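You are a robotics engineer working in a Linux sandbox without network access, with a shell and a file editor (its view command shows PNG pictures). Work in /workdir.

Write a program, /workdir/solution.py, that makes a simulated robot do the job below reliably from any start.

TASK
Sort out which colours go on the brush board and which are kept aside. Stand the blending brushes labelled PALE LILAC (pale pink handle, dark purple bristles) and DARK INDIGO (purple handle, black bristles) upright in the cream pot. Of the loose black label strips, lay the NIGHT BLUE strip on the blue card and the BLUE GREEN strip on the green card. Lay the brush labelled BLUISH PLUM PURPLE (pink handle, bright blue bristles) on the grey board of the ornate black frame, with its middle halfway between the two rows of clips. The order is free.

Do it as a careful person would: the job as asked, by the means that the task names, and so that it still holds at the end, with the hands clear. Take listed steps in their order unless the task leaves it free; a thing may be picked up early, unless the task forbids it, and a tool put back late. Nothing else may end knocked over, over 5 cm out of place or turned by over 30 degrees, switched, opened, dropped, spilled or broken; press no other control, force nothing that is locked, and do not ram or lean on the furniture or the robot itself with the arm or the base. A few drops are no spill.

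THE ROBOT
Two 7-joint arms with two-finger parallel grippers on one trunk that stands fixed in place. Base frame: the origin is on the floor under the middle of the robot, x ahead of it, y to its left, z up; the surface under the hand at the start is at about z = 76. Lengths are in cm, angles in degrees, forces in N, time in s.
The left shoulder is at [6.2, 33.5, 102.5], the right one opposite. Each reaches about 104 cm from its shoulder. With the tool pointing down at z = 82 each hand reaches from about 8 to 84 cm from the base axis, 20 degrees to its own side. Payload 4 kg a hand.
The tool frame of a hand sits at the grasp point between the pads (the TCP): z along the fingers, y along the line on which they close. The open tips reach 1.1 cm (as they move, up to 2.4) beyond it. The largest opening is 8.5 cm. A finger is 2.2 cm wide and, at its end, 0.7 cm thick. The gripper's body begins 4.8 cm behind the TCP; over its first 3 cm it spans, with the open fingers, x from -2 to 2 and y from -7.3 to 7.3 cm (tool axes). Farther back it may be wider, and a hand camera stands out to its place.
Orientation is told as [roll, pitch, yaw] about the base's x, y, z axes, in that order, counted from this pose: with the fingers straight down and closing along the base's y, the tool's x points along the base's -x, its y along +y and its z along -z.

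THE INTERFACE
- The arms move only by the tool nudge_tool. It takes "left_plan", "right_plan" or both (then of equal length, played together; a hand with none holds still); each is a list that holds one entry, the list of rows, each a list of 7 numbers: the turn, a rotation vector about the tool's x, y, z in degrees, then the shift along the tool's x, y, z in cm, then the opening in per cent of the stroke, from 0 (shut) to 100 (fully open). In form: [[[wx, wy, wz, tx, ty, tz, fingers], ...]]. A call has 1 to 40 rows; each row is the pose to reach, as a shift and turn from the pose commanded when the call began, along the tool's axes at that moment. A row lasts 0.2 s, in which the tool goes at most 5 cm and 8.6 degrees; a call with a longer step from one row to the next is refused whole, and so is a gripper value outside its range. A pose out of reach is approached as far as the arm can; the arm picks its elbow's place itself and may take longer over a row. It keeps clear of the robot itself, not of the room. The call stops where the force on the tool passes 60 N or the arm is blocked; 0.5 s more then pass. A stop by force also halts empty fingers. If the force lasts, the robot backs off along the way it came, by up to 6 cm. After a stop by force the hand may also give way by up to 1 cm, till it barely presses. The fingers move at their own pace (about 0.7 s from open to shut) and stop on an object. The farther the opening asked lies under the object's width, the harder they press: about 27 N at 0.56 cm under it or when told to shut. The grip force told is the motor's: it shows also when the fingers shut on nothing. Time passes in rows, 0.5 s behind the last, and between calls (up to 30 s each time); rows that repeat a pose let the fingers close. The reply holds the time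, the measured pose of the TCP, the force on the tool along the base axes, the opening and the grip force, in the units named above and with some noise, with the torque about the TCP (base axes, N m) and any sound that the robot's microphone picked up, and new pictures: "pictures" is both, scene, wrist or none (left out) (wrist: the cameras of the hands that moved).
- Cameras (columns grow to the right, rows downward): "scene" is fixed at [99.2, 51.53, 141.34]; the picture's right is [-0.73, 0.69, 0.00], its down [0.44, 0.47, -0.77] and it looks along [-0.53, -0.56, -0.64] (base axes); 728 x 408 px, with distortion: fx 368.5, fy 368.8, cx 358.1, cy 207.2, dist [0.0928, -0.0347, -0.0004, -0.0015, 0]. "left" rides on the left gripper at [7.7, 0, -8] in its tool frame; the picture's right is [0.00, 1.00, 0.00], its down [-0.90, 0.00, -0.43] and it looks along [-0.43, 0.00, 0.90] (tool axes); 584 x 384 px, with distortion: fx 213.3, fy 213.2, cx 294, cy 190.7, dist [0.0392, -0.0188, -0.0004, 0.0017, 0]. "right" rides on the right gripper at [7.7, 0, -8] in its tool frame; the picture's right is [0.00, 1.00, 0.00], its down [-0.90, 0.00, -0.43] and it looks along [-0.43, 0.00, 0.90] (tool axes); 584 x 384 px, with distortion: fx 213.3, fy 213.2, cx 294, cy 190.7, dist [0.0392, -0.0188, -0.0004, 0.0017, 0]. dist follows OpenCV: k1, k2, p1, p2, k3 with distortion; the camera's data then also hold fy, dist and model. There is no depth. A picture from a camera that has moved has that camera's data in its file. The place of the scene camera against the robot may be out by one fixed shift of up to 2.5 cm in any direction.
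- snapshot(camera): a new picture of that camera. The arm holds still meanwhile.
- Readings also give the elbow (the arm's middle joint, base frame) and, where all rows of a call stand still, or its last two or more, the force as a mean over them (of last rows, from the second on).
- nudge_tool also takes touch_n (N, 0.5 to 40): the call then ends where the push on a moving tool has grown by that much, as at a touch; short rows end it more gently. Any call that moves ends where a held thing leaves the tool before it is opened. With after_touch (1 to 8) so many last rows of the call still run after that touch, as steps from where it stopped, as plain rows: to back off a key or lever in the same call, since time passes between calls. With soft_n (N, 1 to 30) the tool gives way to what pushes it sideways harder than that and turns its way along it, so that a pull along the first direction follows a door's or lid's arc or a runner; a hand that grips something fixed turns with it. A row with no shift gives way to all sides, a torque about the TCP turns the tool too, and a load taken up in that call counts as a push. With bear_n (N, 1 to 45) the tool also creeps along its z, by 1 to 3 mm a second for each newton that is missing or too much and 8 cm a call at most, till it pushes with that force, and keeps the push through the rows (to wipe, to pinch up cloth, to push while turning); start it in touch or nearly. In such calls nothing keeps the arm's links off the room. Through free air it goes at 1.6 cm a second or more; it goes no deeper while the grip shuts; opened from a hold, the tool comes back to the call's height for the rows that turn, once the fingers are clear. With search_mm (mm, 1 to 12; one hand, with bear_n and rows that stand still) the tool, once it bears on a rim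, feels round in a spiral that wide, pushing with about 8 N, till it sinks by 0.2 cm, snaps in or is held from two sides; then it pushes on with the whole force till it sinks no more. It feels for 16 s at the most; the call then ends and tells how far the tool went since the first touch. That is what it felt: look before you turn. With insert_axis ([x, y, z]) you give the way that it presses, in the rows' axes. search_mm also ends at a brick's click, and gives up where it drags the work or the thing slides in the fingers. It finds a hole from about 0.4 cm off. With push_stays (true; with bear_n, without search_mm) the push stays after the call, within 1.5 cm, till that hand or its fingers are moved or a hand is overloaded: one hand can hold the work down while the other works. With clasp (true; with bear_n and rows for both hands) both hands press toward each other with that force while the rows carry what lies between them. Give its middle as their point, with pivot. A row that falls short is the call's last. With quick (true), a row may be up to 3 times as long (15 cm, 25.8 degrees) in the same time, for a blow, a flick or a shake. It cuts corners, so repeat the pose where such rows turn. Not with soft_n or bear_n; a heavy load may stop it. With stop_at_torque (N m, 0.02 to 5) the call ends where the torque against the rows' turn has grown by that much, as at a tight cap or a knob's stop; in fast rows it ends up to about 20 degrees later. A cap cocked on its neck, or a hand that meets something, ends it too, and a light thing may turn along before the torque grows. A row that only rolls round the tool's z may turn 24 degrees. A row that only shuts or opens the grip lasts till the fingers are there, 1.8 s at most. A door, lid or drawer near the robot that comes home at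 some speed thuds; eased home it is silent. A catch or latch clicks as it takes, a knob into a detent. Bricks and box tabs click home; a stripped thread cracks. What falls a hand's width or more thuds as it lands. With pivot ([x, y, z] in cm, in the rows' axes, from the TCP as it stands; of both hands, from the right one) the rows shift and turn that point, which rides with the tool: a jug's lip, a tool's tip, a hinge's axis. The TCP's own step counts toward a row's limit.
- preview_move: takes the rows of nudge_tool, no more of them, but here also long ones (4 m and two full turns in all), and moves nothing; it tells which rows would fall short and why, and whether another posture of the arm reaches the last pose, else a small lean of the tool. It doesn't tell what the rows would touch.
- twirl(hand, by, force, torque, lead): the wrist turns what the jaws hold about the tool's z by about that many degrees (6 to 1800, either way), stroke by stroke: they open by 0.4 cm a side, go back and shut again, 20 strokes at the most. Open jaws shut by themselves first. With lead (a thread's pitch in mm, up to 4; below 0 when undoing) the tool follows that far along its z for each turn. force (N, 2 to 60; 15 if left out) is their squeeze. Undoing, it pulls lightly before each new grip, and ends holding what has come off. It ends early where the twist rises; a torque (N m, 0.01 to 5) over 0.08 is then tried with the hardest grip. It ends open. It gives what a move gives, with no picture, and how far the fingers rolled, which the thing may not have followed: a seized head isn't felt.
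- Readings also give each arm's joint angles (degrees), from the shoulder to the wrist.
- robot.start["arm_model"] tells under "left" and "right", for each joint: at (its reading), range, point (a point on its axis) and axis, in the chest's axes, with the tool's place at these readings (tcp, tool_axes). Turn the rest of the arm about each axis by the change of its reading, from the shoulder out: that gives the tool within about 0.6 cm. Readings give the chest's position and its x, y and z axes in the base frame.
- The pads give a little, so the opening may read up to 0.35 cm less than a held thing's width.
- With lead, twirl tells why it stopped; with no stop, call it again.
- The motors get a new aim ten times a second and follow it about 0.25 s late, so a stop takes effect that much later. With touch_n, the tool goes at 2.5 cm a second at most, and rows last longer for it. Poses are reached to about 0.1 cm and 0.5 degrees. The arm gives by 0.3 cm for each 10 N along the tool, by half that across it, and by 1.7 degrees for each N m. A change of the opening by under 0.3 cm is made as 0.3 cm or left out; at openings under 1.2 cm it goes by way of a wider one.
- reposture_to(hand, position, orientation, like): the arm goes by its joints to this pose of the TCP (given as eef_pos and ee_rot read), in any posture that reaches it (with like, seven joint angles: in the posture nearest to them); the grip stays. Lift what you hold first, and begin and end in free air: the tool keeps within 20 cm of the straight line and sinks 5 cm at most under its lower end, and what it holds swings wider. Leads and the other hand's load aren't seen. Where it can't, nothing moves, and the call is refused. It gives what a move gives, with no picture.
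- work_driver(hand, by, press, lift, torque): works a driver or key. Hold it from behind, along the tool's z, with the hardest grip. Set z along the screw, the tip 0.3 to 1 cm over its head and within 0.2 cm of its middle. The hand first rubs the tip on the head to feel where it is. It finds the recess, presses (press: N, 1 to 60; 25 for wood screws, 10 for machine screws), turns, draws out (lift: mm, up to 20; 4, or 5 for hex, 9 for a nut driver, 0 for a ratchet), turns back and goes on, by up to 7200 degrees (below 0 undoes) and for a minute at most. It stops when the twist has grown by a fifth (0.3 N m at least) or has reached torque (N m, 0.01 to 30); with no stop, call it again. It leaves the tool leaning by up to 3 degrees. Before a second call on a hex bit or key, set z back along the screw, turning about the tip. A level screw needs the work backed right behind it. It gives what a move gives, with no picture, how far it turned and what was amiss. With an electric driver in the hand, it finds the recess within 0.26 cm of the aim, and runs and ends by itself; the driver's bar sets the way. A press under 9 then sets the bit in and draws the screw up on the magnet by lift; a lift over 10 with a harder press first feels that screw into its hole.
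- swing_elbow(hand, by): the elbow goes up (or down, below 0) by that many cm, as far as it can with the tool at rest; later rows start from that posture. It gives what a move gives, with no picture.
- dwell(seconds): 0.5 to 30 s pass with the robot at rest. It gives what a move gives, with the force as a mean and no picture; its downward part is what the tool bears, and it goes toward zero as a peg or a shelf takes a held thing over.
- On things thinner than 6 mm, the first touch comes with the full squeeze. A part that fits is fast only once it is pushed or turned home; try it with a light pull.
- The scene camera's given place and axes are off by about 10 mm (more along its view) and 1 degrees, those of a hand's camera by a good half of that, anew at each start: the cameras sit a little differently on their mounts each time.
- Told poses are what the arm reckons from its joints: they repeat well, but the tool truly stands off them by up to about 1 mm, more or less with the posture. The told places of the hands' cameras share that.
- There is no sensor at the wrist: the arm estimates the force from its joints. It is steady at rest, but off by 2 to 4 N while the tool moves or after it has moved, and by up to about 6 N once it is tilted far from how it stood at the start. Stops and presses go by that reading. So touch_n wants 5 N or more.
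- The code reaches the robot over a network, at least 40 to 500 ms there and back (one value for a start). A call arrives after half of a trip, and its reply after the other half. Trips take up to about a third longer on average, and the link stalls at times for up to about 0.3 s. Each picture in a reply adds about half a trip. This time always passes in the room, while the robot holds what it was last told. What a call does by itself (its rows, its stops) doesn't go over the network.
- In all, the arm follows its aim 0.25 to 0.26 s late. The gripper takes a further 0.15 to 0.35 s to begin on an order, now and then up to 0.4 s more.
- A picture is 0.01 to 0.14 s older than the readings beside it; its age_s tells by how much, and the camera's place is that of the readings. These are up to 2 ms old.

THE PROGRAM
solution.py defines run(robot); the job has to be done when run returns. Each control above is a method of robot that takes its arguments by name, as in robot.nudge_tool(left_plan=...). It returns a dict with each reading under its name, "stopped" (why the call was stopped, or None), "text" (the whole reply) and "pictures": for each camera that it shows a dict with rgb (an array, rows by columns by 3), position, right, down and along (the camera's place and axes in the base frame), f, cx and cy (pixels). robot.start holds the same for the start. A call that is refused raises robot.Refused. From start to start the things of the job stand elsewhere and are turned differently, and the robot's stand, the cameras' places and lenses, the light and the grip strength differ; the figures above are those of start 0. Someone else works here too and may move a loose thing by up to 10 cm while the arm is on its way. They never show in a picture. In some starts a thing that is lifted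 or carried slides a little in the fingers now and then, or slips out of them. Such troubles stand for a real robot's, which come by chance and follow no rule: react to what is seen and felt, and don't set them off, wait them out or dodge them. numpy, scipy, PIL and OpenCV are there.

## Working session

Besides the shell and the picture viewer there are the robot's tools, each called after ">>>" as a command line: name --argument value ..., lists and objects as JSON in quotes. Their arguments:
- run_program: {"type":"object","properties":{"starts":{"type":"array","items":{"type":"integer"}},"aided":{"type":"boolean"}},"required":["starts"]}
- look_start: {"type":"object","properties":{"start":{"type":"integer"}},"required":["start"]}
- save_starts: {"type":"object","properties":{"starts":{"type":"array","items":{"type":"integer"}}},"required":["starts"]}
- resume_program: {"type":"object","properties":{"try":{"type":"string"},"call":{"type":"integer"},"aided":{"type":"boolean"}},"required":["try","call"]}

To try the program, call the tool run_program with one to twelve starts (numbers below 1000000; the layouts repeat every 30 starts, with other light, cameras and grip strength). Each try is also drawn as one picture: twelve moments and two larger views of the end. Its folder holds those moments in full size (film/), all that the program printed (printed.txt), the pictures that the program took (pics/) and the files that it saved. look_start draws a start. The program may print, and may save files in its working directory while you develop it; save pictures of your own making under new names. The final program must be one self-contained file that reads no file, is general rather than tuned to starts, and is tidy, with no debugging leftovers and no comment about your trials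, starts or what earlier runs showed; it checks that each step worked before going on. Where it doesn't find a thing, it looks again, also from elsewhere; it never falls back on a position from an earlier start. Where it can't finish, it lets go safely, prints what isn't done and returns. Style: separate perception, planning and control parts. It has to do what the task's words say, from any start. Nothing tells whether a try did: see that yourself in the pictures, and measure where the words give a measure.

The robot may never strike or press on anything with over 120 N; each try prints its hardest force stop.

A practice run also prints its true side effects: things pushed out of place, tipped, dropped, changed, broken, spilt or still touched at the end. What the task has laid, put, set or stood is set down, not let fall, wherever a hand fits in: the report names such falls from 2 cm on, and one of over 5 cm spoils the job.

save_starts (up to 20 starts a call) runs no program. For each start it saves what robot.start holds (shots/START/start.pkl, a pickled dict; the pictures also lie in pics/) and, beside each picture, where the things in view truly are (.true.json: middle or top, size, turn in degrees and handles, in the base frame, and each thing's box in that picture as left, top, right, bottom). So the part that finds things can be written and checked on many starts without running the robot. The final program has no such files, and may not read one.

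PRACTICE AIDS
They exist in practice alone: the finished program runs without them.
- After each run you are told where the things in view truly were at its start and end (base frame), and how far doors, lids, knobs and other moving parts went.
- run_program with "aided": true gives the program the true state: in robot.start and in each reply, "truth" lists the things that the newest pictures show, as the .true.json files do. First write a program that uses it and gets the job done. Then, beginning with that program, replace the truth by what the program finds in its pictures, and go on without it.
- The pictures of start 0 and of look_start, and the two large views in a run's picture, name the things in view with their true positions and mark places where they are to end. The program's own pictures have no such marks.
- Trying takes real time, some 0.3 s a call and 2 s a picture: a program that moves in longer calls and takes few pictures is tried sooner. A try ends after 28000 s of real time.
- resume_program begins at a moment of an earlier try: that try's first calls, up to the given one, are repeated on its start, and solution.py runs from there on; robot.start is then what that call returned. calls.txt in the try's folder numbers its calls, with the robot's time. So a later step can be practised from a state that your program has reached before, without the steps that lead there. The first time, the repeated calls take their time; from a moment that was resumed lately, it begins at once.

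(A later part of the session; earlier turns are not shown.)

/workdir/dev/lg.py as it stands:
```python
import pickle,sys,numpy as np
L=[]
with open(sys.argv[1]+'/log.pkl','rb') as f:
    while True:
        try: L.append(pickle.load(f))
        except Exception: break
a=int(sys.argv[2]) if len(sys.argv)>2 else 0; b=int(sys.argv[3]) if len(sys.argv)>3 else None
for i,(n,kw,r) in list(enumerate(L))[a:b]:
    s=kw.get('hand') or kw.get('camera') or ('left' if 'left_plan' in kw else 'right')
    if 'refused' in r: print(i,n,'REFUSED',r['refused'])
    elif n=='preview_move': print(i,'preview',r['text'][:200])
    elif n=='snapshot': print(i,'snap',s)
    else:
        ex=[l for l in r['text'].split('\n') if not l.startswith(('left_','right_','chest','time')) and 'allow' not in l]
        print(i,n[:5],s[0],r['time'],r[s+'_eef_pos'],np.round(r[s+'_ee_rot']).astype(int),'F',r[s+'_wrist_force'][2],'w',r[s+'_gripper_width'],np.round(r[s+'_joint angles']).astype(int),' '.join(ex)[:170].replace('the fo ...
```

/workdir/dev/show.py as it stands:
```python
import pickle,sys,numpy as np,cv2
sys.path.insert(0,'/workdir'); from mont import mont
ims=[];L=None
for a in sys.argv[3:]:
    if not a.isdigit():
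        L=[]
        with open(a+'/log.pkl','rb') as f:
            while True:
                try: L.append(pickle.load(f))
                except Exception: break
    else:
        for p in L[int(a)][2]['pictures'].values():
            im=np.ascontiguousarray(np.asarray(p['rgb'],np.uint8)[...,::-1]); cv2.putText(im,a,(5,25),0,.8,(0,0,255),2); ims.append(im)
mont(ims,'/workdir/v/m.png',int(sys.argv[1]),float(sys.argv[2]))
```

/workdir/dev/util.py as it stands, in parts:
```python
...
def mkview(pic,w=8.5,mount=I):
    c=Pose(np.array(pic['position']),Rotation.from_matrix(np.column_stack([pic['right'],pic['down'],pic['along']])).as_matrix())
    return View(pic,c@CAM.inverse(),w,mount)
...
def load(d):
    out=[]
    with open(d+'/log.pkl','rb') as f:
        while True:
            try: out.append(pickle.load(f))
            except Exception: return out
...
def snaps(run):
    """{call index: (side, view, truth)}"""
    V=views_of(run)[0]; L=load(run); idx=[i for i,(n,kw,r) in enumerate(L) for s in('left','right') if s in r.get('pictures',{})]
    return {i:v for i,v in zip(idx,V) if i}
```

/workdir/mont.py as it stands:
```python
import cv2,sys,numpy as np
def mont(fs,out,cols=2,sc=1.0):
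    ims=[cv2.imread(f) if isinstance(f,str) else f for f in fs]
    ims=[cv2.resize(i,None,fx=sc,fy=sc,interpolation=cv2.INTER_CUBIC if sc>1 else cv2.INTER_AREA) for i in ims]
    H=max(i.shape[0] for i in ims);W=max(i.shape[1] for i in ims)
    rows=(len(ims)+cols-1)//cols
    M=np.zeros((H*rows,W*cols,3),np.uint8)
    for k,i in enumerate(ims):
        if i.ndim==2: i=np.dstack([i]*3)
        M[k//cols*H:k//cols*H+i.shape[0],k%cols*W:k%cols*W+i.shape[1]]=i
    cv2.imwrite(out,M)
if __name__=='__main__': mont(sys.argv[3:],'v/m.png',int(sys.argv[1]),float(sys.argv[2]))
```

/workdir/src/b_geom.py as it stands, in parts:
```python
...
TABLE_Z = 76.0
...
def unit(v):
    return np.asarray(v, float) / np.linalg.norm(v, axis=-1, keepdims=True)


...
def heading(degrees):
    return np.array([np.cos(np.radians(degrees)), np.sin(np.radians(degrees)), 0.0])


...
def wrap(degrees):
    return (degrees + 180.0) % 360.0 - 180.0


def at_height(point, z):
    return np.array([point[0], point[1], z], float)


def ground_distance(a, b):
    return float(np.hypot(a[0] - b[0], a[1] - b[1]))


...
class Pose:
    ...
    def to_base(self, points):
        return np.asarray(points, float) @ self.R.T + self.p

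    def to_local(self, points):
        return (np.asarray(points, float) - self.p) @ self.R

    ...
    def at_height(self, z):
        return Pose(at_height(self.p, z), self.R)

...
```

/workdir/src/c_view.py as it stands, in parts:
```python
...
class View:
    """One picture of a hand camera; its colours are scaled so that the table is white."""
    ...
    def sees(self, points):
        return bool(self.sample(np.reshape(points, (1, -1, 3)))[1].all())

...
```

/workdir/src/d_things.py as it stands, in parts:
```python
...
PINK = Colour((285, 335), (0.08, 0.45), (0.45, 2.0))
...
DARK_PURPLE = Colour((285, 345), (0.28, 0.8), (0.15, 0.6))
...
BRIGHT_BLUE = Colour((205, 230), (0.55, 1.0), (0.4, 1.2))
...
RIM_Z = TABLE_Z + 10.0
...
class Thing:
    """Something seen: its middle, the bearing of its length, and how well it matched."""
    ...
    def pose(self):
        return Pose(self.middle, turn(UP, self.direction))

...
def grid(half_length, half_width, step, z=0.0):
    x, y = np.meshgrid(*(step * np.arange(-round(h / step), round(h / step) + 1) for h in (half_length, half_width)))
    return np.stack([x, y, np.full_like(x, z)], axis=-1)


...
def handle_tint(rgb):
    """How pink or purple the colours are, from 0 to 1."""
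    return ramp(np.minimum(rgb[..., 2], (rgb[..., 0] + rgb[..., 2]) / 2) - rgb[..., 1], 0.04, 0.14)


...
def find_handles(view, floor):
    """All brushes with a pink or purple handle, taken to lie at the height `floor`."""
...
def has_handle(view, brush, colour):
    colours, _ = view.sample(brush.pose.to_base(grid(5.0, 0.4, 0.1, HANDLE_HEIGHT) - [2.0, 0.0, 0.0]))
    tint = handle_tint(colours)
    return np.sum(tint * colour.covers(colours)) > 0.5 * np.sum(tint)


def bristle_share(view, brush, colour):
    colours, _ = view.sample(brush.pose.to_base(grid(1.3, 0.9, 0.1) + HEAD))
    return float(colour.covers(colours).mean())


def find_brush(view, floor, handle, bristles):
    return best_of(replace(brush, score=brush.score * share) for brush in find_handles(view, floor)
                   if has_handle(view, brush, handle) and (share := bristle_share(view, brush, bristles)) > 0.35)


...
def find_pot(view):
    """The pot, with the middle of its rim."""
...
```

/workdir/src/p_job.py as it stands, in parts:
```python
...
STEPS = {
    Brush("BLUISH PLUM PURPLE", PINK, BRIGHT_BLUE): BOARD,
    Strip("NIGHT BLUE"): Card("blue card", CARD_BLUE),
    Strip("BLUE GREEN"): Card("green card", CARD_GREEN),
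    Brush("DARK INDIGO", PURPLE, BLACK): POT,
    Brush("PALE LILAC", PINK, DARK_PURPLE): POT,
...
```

View /workdir/v/m.png

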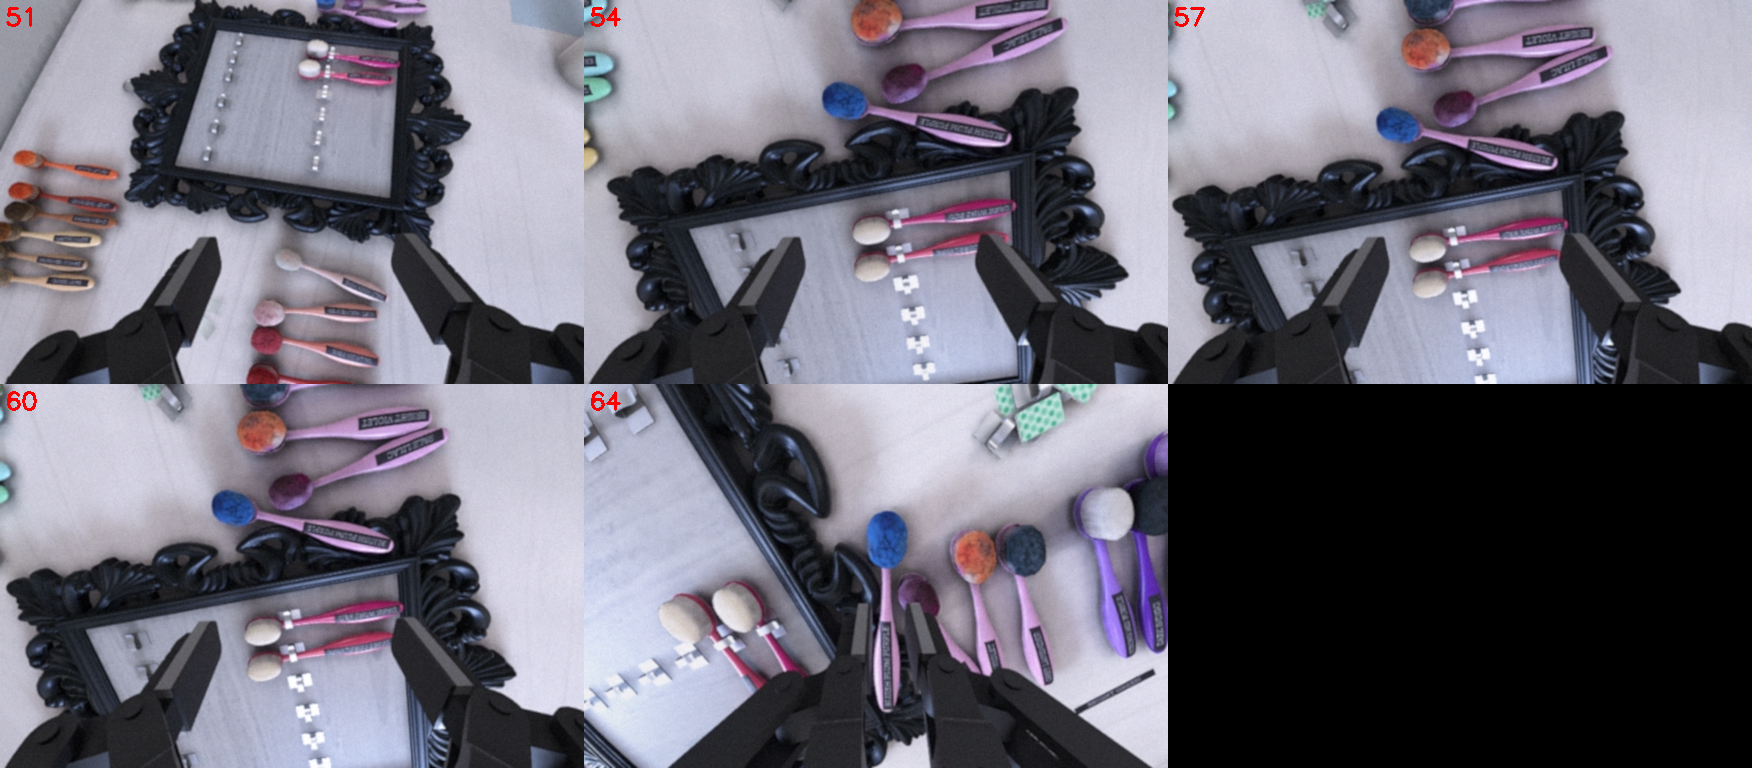

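```bash
cd /workdir && cat > dev/ev_find.py <<'EOF'
"""For each picture of a run: which job brushes / pot are truly well in view, and whether they are found."""
exec(open('/workdir/dev/util.py').read())
run=sys.argv[1]; SN=snaps(run); items=[k for k in STEPS if isinstance(k,Brush)]
for i,(s,v,T) in SN.items():
    out=[]
    for it in items:
        for fl in (TABLE_Z,):
            b=find_brush(v,fl,it.handle,it.bristles)
            if b: out.append('%s %s %.2f'%(it.name[:4],np.round(b.middle[:2],0),b.score))
    p=find_pot(v)
    c=v.camera; aim=c.p+c.R[:,2]*(76-c.p[2])/c.R[2,2]
    print(i,s[0],np.round(c.p).astype(int),*out,'POT %.2f'%p.score if p else '')
EOF
OMP_NUM_THREADS=2 python3 dev/ev_find.py runs/024_start17 | cut -c1-130
```

```text
3 r [ 34 -19 117] BLUI [63. -7.] 0.69 DARK [ 63. -13.] 0.73 POT 0.56
6 r [ 40 -22 118] POT 0.57
9 r [ 56 -12 106] BLUI [63. -7.] 0.86 DARK [ 62. -13.] 0.90 
12 r [ 62 -18 112] BLUI [63. -7.] 0.70 DARK [ 62. -13.] 0.80 PALE [62.  2.] 0.58 
15 r [ 54 -12 106] BLUI [63. -7.] 0.80 DARK [ 62. -13.] 0.89 
18 l [ 33  60 116] 
21 l [ 40  22 118] 
24 l [ 56  12 106] POT 0.87
27 l [ 62  18 112] DARK [ 62. -13.] 0.48 
30 l [ 54  12 106] POT 0.89
33 l [ 71  44 108] 
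37 l [63 -8 97] DARK [ 62. -13.] 0.67 PALE [61.  2.] 0.21 
40 l [62 -1 96] 
43 l [ 63  -8 110] DARK [ 62. -13.] 0.45 
46 l [ 54 -14 110] BLUI [64. -7.] 0.40 DARK [ 63. -13.] 0.70 
49 l [ 57 -12  95] 
52 l [56 -7 95] DARK [ 62. -13.] 0.51 
55 l [ 65   2 109] DARK [ 62. -13.] 0.62 
58 l [ 56  -3 109] DARK [ 62. -13.] 0.56 
61 l [ 72 -12 110] BLUI [62. -7.] 0.43 DARK [ 62. -13.] 0.55 
64 l [66  0 95] DARK [ 62. -13.] 0.63 
67 l [60  4 94] 
70 l [ 47  -7 106] BLUI [64. -7.] 0.43 DARK [ 62. -13.] 0.70 
73 l [64 -8 97] DARK [ 62. -13.] 0.79 PALE [61.  2.] 0.29 
76 l [66  5 93] PALE [62.  2.] 0.29 
79 l [ 56  24 108] 
82 l [63 -8 97] DARK [ 62. -13.] 0.77 
85 l [62 -1 96] BLUI [63. -7.] 0.53 
89 l [70 -7 93] 
103 l [78 25 97] BLUI [78. 25.] 0.75 
106 l [53 -9 87] 
111 r [ 46 -23  87] DARK [ 63. -13.] 0.66 
114 r [ 52 -23  87] 
117 r [ 62 -23  87] 
120 r [ 69 -28  87] 
123 r [ 55 -25  87] 
126 r [ 27   6 104] POT 0.80
129 r [ 66 -28  91] 
133 r [ 58 -27  91] 
139 r [ 58 -27  90] 
143 r [21  4 90] 
150 r [ 27   5 104] 
154 r [ 36 -24 104] DARK [ 63. -13.] 0.84 
157 r [ 61 -25  91] 
161 r [ 68 -22  91] 
171 r [ 36 -24 104] DARK [ 63. -13.] 0.87 
174 r [ 61 -25  91] 
177 r [ 61 -26  91] 
181 r [ 68 -22  91] 
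187 r [ 68 -22  90] 
190 r [ 42 -19  90] 
198 r [ 36 -24 104] DARK [ 63. -13.] 0.87 
205 l [ 39  19 106] BLUI [79. 25.] 0.57 POT 0.83
211 r [ 62 -12  97] DARK [ 62. -13.] 0.94 
215 r [ 72 -12  92] 
229 r [ 41 -10  97] DARK [ 42. -10.] 0.94 
234 r [37 -3 94] DARK [ 42. -10.] 0.92 
242 r [ 46   7 104] POT 0.93
256 l [ 38  20 106] DARK [41. 16.] 0.38 
259 l [ 32  18 104] BLUI [79. 26.] 0.23 DARK [46. 16.] 0.44 
262 l [ 38  19 120] POT 0.98
265 l [ 40  15 105] POT 0.89
268 l [ 39  19 106] BLUI [79. 25.] 0.53 DARK [41. 16.] 0.32 POT 0.79
271 l [62  2 97] 
275 l [61  8 96] 
278 l [ 63   1 110] 
281 l [ 54  12 110] BLUI [78. 26.] 0.49 
284 l [ 77  12 110] 
287 l [ 55 -14 110] 
290 l [ 72 -11 110] 
294 l [ 33  13 110] 
301 r [ 30 -13 110] 
306 l [ 53  38 110] BLUI [78. 25.] 0.51 
309 l [ 77  38 110] BLUI [78. 24.] 0.79 DARK [78. 16.] 0.15 
314 r [ 53 -38 110] 
317 r [ 78 -38 110] 
322 l [ 31  38 110] 
327 r [ 31 -38 110] 
333 l [ 38  20 106] DARK [41. 16.] 0.37 
336 l [ 33  15 104] DARK [45. 17.] 0.41 
339 l [ 37  20 120] BLUI [78. 25.] 0.49 
342 l [ 41  10 109] POT 0.91
345 l [ 31  20 104] BLUI [79. 26.] 0.25 DARK [47. 14.] 0.30 
349 l [ 43  18 106] DARK [40. 16.] 0.19 
353 l [ 40  12 119] BLUI [79. 25.] 0.56 DARK [45. 20.] 0.14 POT 0.91
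356 l [ 42  13 105] POT 0.91
360 l [62  2 97] 
363 l [61  8 96] 
366 l [ 62   1 110] 
369 l [ 54  12 110] POT 0.87
372 l [ 76  12 110] BLUI [78. 26.] 0.46 
375 l [ 53 -14 110] 
378 l [ 72 -12 110] 
381 l [ 31  12 110] POT 0.94
386 r [ 30 -13 110] 
391 l [ 53  38 110] BLUI [78. 25.] 0.54 
394 l [ 77  38 110] BLUI [78. 24.] 0.87 PALE [63.  2.] 0.21 
397 l [67 -4 95] 
400 l [62 -5 95] 
403 l [ 65  12 109] 
406 l [ 59  21 109] 
409 l [ 74  23 109] BLUI [78. 25.] 0.69 
412 l [ 52  -3 109] 
415 l [ 74  -3 108] 
418 l [ 39  19 108] DARK [41. 17.] 0.32 
423 r [ 41 -16 109] 
428 l [ 56  49 108] 
431 l [ 71  47 109] 
436 r [ 53 -38 110] 
440 r [ 78 -38 110] 
446 l [ 31  38 110] 
452 r [ 31 -38 110] 
458 l [ 35  20 106] DARK [44. 15.] 0.51 
461 l [ 38  16 106] BLUI [79. 25.] 0.54 POT 0.92
464 l [63  2 97] 
467 l [62  8 96] 
470 l [ 38  20 106] DARK [41. 16.] 0.37 
473 l [ 33  15 104] DARK [45. 17.] 0.39 
476 l [ 37  19 120] BLUI [78. 25.] 0.48 
479 l [ 41  10 109] 
482 l [ 53  13 110] 
485 l [ 31  39 110] 
488 l [ 53  39 110] 
494 r [ 30 -13 110] 
497 r [ 52 -13 110] PALE [63.  2.] 0.62 
500 r [ 72  12 110] BLUI [78. 25.] 0.82 PALE [62.  2.] 0.55 
506 l [ 77  39 110] BLUI [78. 24.] 0.82 
509 l [ 72 -12 110] 
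516 r [ 31 -38 110] 
519 r [ 53 -37 110] 
522 r [ 78 -38 110] 
528 l [ 43  18 106] DARK [40. 16.] 0.18 
531 l [ 41  23 105] DARK [41. 13.] 0.53 POT 0.72
534 l [64  3 97] PALE [61.  2.] 0.28 
538 l [71  3 91] 
552 l [46  1 97] 
555 l [46 -1 97] PALE [46.  1.] 0.69 
559 l [42 -8 94] PALE [46.  1.] 0.73 
566 l [ 46  32 104] PALE [ 14. -20.] 0.31 POT 0.73
577 l [ 39  18 106] DARK [41. 16.] 0.32 POT 0.86
580 l [ 39  19 106] BLUI [79. 25.] 0.56 DARK [41. 16.] 0.38 POT 0.81
583 l [ 38  20 106] DARK [41. 16.] 0.33 
586 l [ 32  17 104] BLUI [79. 26.] 0.23 DARK [46. 16.] 0.47 
590 l [ 38  19 120] POT 0.94
593 l [ 42  17 105] POT 0.88
599 r [ 36 -24 104] 
602 r [ 27   5 104] 
608 l [78 24 98] BLUI [78. 25.] 0.68 
```

```bash
cd /workdir && python3 dev/show.py 3 1.0 runs/024_start17 37 271 211 256 259 333 161 177 181; python3 dev/lg.py runs/024_start17 160 170 | cut -c1-150
```

```text
160 nudge r 292.0 [61.3, -25.65, 82.58] [   0    0 -153] F 0.7 w 8.52 [ 18  46  18  80 -16  56  31] 
161 snap right
162 nudge r 293.5 [61.32, -25.64, 79.56] [   0    0 -153] F 1.7 w 8.52 [ 17  49  17  81 -16  52  32] 
163 nudge r 294.8 [61.29, -25.64, 77.58] [   0    0 -153] F -0.3 w 8.52 [ 17  51  17  82 -17  50  32] 
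164 nudge r 297.0 [61.31, -25.64, 77.11] [   0    0 -153] F 1.2 w 8.52 [ 17  51  16  82 -17  49  32] stopped in row 8 (right hand): TOUCH
165 nudge r 299.1 [61.43, -25.54, 77.85] [   0    0 -153] F 7.1 w 6.28 [ 17  51  17  82 -17  50  32] 
166 nudge r 301.0 [61.35, -25.62, 77.28] [   0    0 -153] F 0.7 w 8.52 [ 17  51  16  82 -17  50  32] 
167 nudge r 302.8 [61.33, -25.61, 82.58] [   0    0 -153] F 0.1 w 8.52 [ 17  46  17  80 -15  56  31] 
168 preview every row is in reach
169 nudge r 307.8 [39.23, -29.17, 94.7] [  0  10 -60] F 1.6 w 8.52 [ -9  15  -9 111  -7  60 124] 
```

View /workdir/v/m.png

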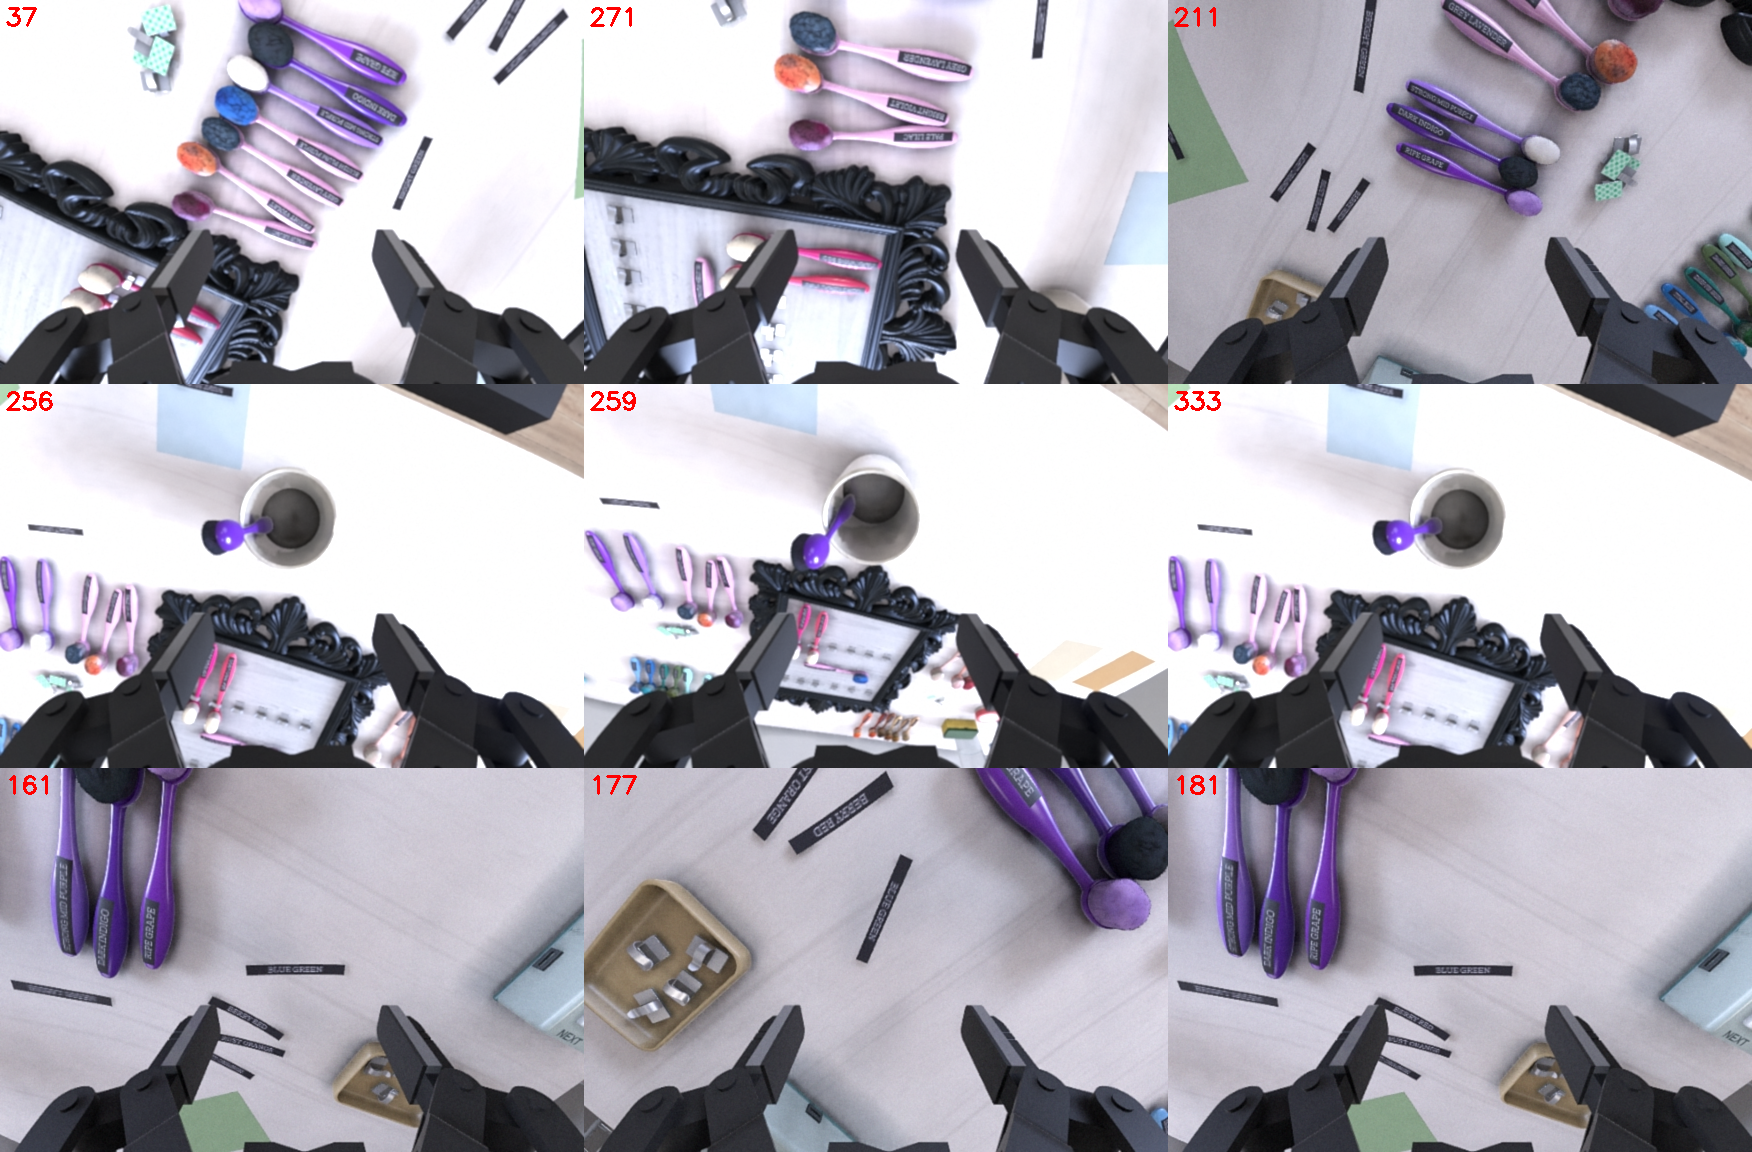

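```bash
cd /workdir && cat > dev/t1.py <<'EOF'
exec(open('/workdir/dev/util.py').read())
run='runs/024_start17'; SN=snaps(run); L=load(run); ims=[]
for i in (37,271,275,278,256,85):
    s,v,T=SN[i]; raw=np.float32(L[i][2]['pictures'][s]['rgb']); w=np.median(raw.reshape(-1,3)/np.maximum(v.rgb.reshape(-1,3),1e-3),axis=0)
    print(i,'white',w,'clipped',(raw.min(axis=2)>250)[v.clear>0].mean().round(2),[ (np.round(b.middle[:2]).tolist(),round(b.score,2),bool(has_handle(v,b,PINK)),round(bristle_share(v,b,DARK_PURPLE),2),round(bristle_share(v,b,BRIGHT_BLUE),2)) for b in find_handles(v,TABLE_Z)])
    ims.append(np.uint8(np.dstack([handle_tint(v.rgb)*255]*3)))
raw=L[271][2]['pictures']['left']['rgb']
print(raw[120:150:2,290]); print(cv2.cvtColor(SN[271][1].rgb[128:142:3,218:236:4],cv2.COLOR_RGB2HSV).reshape(-1,3).round(2)[::3])
print(cv2.cvtColor(SN[37][1].rgb[96:112:3,226:250:4],cv2.COLOR_RGB2HSV).reshape(-1,3).round(2)[::4])
print(cv2.cvtColor(SN[256][1].rgb[90:180:8,290:291],cv2.COLOR_RGB2HSV).reshape(-1,3).round(2))
mont(ims,'/workdir/v/m.png',3,1.0)
EOF
python3 dev/t1.py
```

```text
37 white [255. 255. 255.] clipped 0.46 [([64.0, -15.0], np.float64(0.86), False, 0.0, 0.0), ([62.0, -13.0], np.float64(0.77), False, 0.0, 0.0), ([63.0, -10.0], np.float64(0.64), False, 0.0, 0.0), ([60.0, -5.0], np.float64(0.58), True, 0.0, 0.0), ([61.0, -1.0], np.float64(0.54), True, 0.0, 0.0), ([61.0, 2.0], np.float64(0.53), True, 0.4, 0.0), ([60.0, -8.0], np.float64(0.51), True, 0.0, 0.0), ([57.0, -16.0], np.float64(0.47), False, 0.0, 0.0)]
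271 white [243. 238. 251.] clipped 0.29 [([64.0, 2.0], np.float64(0.61), True, 0.02, 0.0), ([65.0, -1.0], np.float64(0.45), True, 0.0, 0.0), ([62.0, -5.0], np.float64(0.38), True, 0.0, 0.0), ([57.0, 0.0], np.float64(0.36), True, 0.0, 0.0)]
275 white [255. 255. 255.] clipped 0.43 [([69.0, 15.0], np.float64(0.61), False, 0.0, 0.0), ([59.0, 1.0], np.float64(0.43), True, 0.0, 0.0), ([63.0, 3.0], np.float64(0.33), False, 0.0, 0.0)]
278 white [243. 241. 253.] clipped 0.27 [([63.0, -10.0], np.float64(0.83), False, 0.0, 0.0), ([67.0, 15.0], np.float64(0.71), False, 0.0, 0.0), ([60.0, -15.0], np.float64(0.62), False, 0.0, 0.0), ([64.0, 2.0], np.float64(0.57), True, 0.0, 0.0), ([62.0, -5.0], np.float64(0.45), True, 0.0, 0.0), ([62.0, -1.0], np.float64(0.4), True, 0.0, 0.0)]
256 white [255. 255. 255.] clipped 0.55 [([63.0, -10.0], np.float64(0.55), False, 0.0, 0.0), ([65.0, -15.0], np.float64(0.51), False, 0.0, 0.0), ([41.0, 16.0], np.float64(0.38), False, 0.0, 0.0), ([55.0, -10.0], np.float64(0.37), False, 0.0, 0.0), ([64.0, -4.0], np.float64(0.35), True, 0.0, 0.0), ([45.0, 13.0], np.float64(0.31), False, 0.0, 0.0)]
85 white [230. 225. 238.] clipped 0.21 [([63.0, 2.0], np.float64(0.63), True, 0.01, 0.0), ([62.0, -4.0], np.float64(0.6), True, 0.0, 0.0), ([64.0, -1.0], np.float64(0.57), True, 0.0, 0.0), ([63.0, -7.0], np.float64(0.53), True, 0.0, 0.99)]
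[[203 186 208]
 [205 187 208]
 [203 186 208]
 [188 173 192]
 [167 152 171]
 [172 146 173]
 [226 179 225]
 [248 194 250]
 [252 210 252]
 [255 247 255]
 [255 255 255]
 [166 154 178]
 [165 155 175]
 [189 177 198]
 [202 190 211]]
[[330.02   0.36   0.37]
 [327.29   0.45   0.4 ]
 [324.9    0.39   0.4 ]
 [324.55   0.51   0.42]
 [321.72   0.41   0.41]
 [312.89   0.37   0.42]
 [320.2    0.39   0.44]
 [308.4    0.34   0.5 ]
 [308.2    0.35   0.48]]
[[223.24   0.69   0.63]
 [216.43   0.61   0.72]
 [218.98   0.74   0.83]
 [222.41   0.75   0.69]
 [219.69   0.73   0.7 ]
 [220.15   0.74   0.69]
 [218.64   0.72   0.96]
 [219.73   0.71   0.82]
 [219.47   0.73   0.82]]
[[ 0.    0.02  0.65]
 [12.    0.03  0.57]
 [20.    0.04  0.26]
 [ 0.    0.03  0.34]
 [ 0.    0.04  0.33]
 [ 0.    0.03  0.29]
 [ 0.    0.02  0.24]
 [20.    0.06  0.21]
 [15.    0.1   0.16]
 [20.    0.07  0.17]
 [20.    0.03  0.41]
 [ 0.    0.03  0.49]]
```

View /workdir/v/m.png

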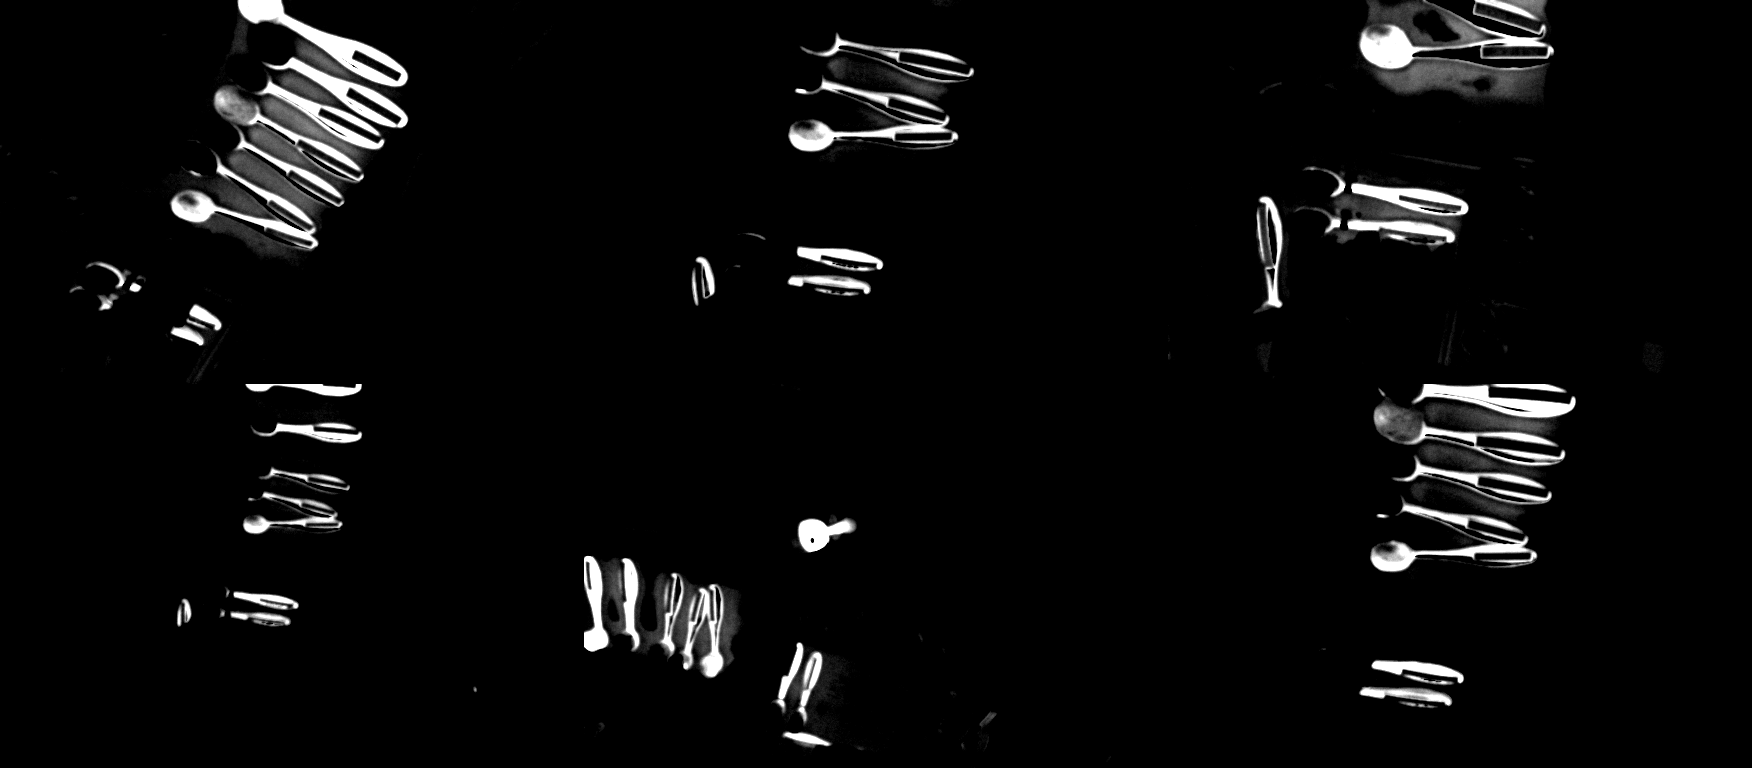

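```bash
cd /workdir && ls shots | wc -l && cat > dev/t2.py <<'EOF'
exec(open('/workdir/dev/util.py').read())
rows=[]
for d in sorted(glob.glob('shots/*'),key=lambda d:int(d[6:])):
    S=pickle.load(open(d+'/start.pkl','rb'))
    for s in('left','right'):
        v=mkview(S['pictures'][s]); raw=np.float32(S['pictures'][s]['rgb'])
        w=np.median(raw.reshape(-1,3)/np.maximum(v.rgb.reshape(-1,3),1e-3),axis=0)
        rows.append((w.mean(),d[6:],s[0],w.round().astype(int).tolist(),round(float((raw.min(axis=2)>250)[v.clear>0].mean()),2),int(np.median(raw[330:380,20:120]))))
print(' | '.join('%s%s %s %s %s'%r[1:] for r in sorted(rows)))
EOF
python3 dev/t2.py; cat dev/ev_pot.py
```

```text
30
16l [166, 162, 174] 0.0 16 | 24r [177, 164, 163] 0.0 17 | 20l [171, 174, 186] 0.0 17 | 1r [172, 176, 185] 0.0 17 | 15r [174, 175, 184] 0.0 20 | 12l [174, 177, 188] 0.0 24 | 9r [180, 178, 186] 0.0 25 | 11r [171, 180, 195] 0.0 19 | 6l [180, 179, 190] 0.0 21 | 7r [181, 180, 190] 0.0 26 | 20r [180, 182, 194] 0.0 20 | 17r [188, 185, 198] 0.0 23 | 1l [169, 186, 217] 0.0 22 | 12r [190, 188, 194] 0.0 22 | 22l [184, 187, 201] 0.0 24 | 14l [189, 188, 197] 0.0 24 | 27r [186, 188, 200] 0.0 24 | 10r [188, 188, 199] 0.0 25 | 3r [186, 189, 202] 0.0 25 | 8r [196, 189, 194] 0.0 24 | 18r [190, 190, 201] 0.0 22 | 9l [194, 190, 197] 0.0 24 | 2r [189, 189, 204] 0.0 26 | 13r [198, 191, 197] 0.0 23 | 24l [191, 193, 207] 0.0 21 | 13l [195, 194, 205] 0.0 24 | 14r [195, 195, 204] 0.0 24 | 26l [191, 194, 209] 0.0 25 | 5l [195, 193, 206] 0.0 24 | 19r [195, 195, 205] 0.0 26 | 29r [198, 197, 202] 0.0 24 | 16r [199, 194, 205] 0.01 24 | 2l [201, 194, 203] 0.0 22 | 10l [195, 193, 212] 0.0 23 | 25l [195, 197, 209] 0.0 22 | 27l [196, 197, 211] 0.0 25 | 19l [198, 198, 211] 0.0 19 | 4r [199, 200, 208] 0.0 23 | 18l [198,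 197, 213] 0.0 23 | 7l [199, 200, 211] 0.0 31 | 29l [201, 200, 211] 0.02 26 | 23l [189, 203, 222] 0.0 30 | 15l [190, 198, 228] 0.0 22 | 28l [195, 201, 220] 0.0 23 | 25r [206, 206, 211] 0.0 29 | 3l [193, 204, 226] 0.0 24 | 4l [201, 204, 219] 0.0 29 | 21r [206, 208, 214] 0.02 27 | 21l [206, 209, 217] 0.06 20 | 5r [208, 210, 219] 0.0 31 | 23r [216, 208, 214] 0.0 26 | 28r [203, 210, 225] 0.0 26 | 8l [204, 207, 229] 0.0 29 | 26r [204, 213, 224] 0.01 28 | 0l [217, 210, 217] 0.06 26 | 6r [214, 211, 220] 0.01 25 | 22r [213, 211, 223] 0.02 29 | 0r [213, 212, 225] 0.02 26 | 11l [217, 217, 227] 0.12 27 | 17l [255, 255, 255] 0.53 34
exec(open('/workdir/dev/util.py').read())
ims=[]
BR=[i for i in STEPS if STEPS[i] is POT]
for run in sys.argv[1:]:
    last=None
    for i,(s,v,T) in snaps(run).items():
        P=[t for t in T if t['name']=='brush pot']
        if not P: continue
        p=at_height(P[0]['centre'],RIM_Z); d=v.camera.p-p
        if not(14<d[2]<28 and np.hypot(*d[:2])<9): continue
        B=[t for t in T if t['name']=='blending brush' and t['centre'][2]>81 and t['centre'][2]<85 and ground_distance(t['centre'],p)<5]
        key=(len(B),round(v.opening),s,round(p[0]))
        if key==last: continue
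        last=key
        pot=find_pot(v)
        if not pot: print(run,i,'NO POT'); continue
        F=[find_standing_brush(v,pot,b.handle,b.bristles) for b in BR]
        print(run[-9:],i,'err',np.round(pot.middle-p,2)[:2],round(pot.score,2),'true',[t['centre'] for t in B],'found',[None if f is None else np.round(f.to_base([0,0,1.2]),1).tolist() for f in F])
        u,w=v.project(p).astype(int); im=np.pad(bgr(v.rgb),[(90,90),(90,90),(0,0)])[w:w+180,u:u+180].copy(); cv2.putText(im,str(i),(2,14),0,.5,(0,0,255)); ims.append(im)
mont(ims,'v/m.png',7,1.5)
```

```bash
cd /workdir && cat > dev/ev_all.py <<'EOF'
"""Misses and false finds of brushes / pot over logged runs; GAIN = wanted table level (0: as is)."""
exec(open('/workdir/dev/util.py').read())
import os
from multiprocessing import Pool
WHAT=sys.argv[1]; LEVEL=float(sys.argv[2]); items=[k for k in STEPS if isinstance(k,Brush)]
def one(run):
    L=load(run); SN=snaps(run); T0=L[0][2]['truth']; out=[]; n=0; errs=[]
    B0=[t for t in T0 if t['name']=='blending brush']; home={'PALE':B0[0],'DARK':B0[1],'BLUI':B0[2]}
    allhome={tuple(t['centre']) for i,(s,v,T) in SN.items() if i<32 for t in T if t['name']=='blending brush'}
    for i,(s,v,T) in SN.items():
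        if LEVEL:
            pic=dict(L[i][2]['pictures'][s]); raw=np.float32(pic['rgb']); w=np.median(raw[...,1]/np.maximum(v.rgb[...,1],1e-3))
            if w<235:
                pic['rgb']=np.uint8(np.clip(raw*LEVEL/w,0,255)); v2=View(pic,v.tool,v.opening,I); v2.camera=v.camera; v=v2
        if WHAT=='pot':
            if v.camera.p[2]<RIM_Z+10: continue
            P=[t for t in T if t['name']=='brush pot']; p=find_pot(v)
            c=at_height(P[0]['centre'],RIM_Z) if P else None
            if p and (not P or ground_distance(p.middle,c)>1.0): out.append(f'FALSE{i} {np.round(p.middle[:2])} {p.score:.2f}')
            elif P and np.linalg.norm(v.camera.p-c)<28 and v.sees(c+np.array([heading(a) for a in range(0,360,45)])*4.5):
                n+=1
                if not p: out.append(f'miss{i}')
                else: errs.append(ground_distance(p.middle,c))
            continue
        if v.opening<1.5 or 2.2<v.opening<2.8 or v.camera.p[2]<94.5: continue
        B=[t for t in T if t['name']=='blending brush']
        if not any(np.linalg.norm(v.camera.p-t['centre'])<40 for t in B): continue
        for it in items:
            k=it.name[:4]; h=[t for t in B if ground_distance(t['centre'],home[k]['centre'])<0.6]
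            b=find_brush(v,TABLE_Z,it.handle,it.bristles)
            if b:
                t=min(B,key=lambda t:ground_distance(t['centre'],b.middle))
                if t['tilt']>40 or unit(v.camera.p-b.middle)[2]<0.75: continue
                if h and t is h[0]:
                    e=Thing(np.array(t['centre']),t['yaw'],(1,1)).pose.to_local(b.middle); n+=1; errs.append(abs(e[0]))
                    if abs(e[0])>0.9 or abs(e[1])>0.5 or abs(wrap(b.direction-t['yaw']))>5: out.append(f'off{i}{k}{np.round(e[:2],1)}')
                elif h or any(ground_distance(t['centre'],c)<.5 for c in allhome): out.append(f'FALSE{i}{k} {b.score:.2f}')
            elif h and unit(v.camera.p-h[0]['centre'])[2]>0.85 and v.sees(Thing(np.array(h[0]['centre']),h[0]['yaw'],(16,3)).pose.to_base(grid(8,1.5,1.))): n+=1; out.append(f'miss{i}{k}')
    return f'{run[5:]} n={n} err {np.mean(errs or [0]):.2f}/{max(errs,default=0):.2f} '+' '.join(out)
with Pool(2) as p:
    for line in p.imap(one,sys.argv[3:]): print(line[:330])
EOF
export OMP_NUM_THREADS=1; time python3 dev/ev_all.py pot 0 runs/023_* runs/024_*;  time python3 dev/ev_all.py brush 0 runs/023_* runs/024_*
```

```text
023_start13 n=9 err 0.12/0.29 
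023_start15 n=10 err 0.20/0.31 miss231
023_start22 n=8 err 0.23/0.28 
023_start25 n=10 err 0.11/0.16 
023_start26 n=8 err 0.13/0.34 
023_start29 n=8 err 0.28/0.32 
024_start10 n=9 err 0.09/0.15 
024_start12 n=8 err 0.22/0.31 
024_start14 n=9 err 0.17/0.33 
024_start16 n=8 err 0.11/0.16 
024_start17 n=30 err 0.23/0.44 miss256 miss259 miss294 miss333 miss336 miss345 miss349 miss418 miss458 miss470 miss473 miss479 miss528 miss583 miss586
024_start18 n=13 err 0.12/0.34 
024_start19 n=9 err 0.14/0.18 
024_start29 n=8 err 0.26/0.31 
023_start13 n=16 err 0.15/0.23 
023_start15 n=15 err 0.17/0.39 miss27PALE
023_start22 n=18 err 0.20/0.83 
023_start25 n=16 err 0.13/0.49 
023_start26 n=17 err 0.18/0.79 
023_start29 n=17 err 0.11/0.28 
024_start10 n=18 err 0.24/0.89 
024_start12 n=15 err 0.11/0.39 
024_start14 n=14 err 0.11/0.31 
024_start16 n=17 err 0.18/0.41 
024_start17 n=58 err 0.32/1.48 miss37BLUI off37PALE[-1.5 -0.1] miss40PALE miss43BLUI miss43PALE off46BLUI[1.  0.1] miss49BLUI miss52BLUI miss55BLUI miss55PALE miss58BLUI miss64BLUI off70BLUI[1.  0.1] miss73BLUI off73PALE[-1.2 -0. ] miss82BLUI miss85PALE miss271PALE miss275PALE miss278PALE miss281PALE miss360PALE miss363PALE miss
024_start18 n=27 err 0.17/0.64 
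024_start19 n=11 err 0.10/0.21 
024_start29 n=17 err 0.11/0.23 
real	0m54.726s
user	1m36.494s
sys	0m6.150s

real	3m42.804s
user	7m11.326s
sys	0m2.569s
```

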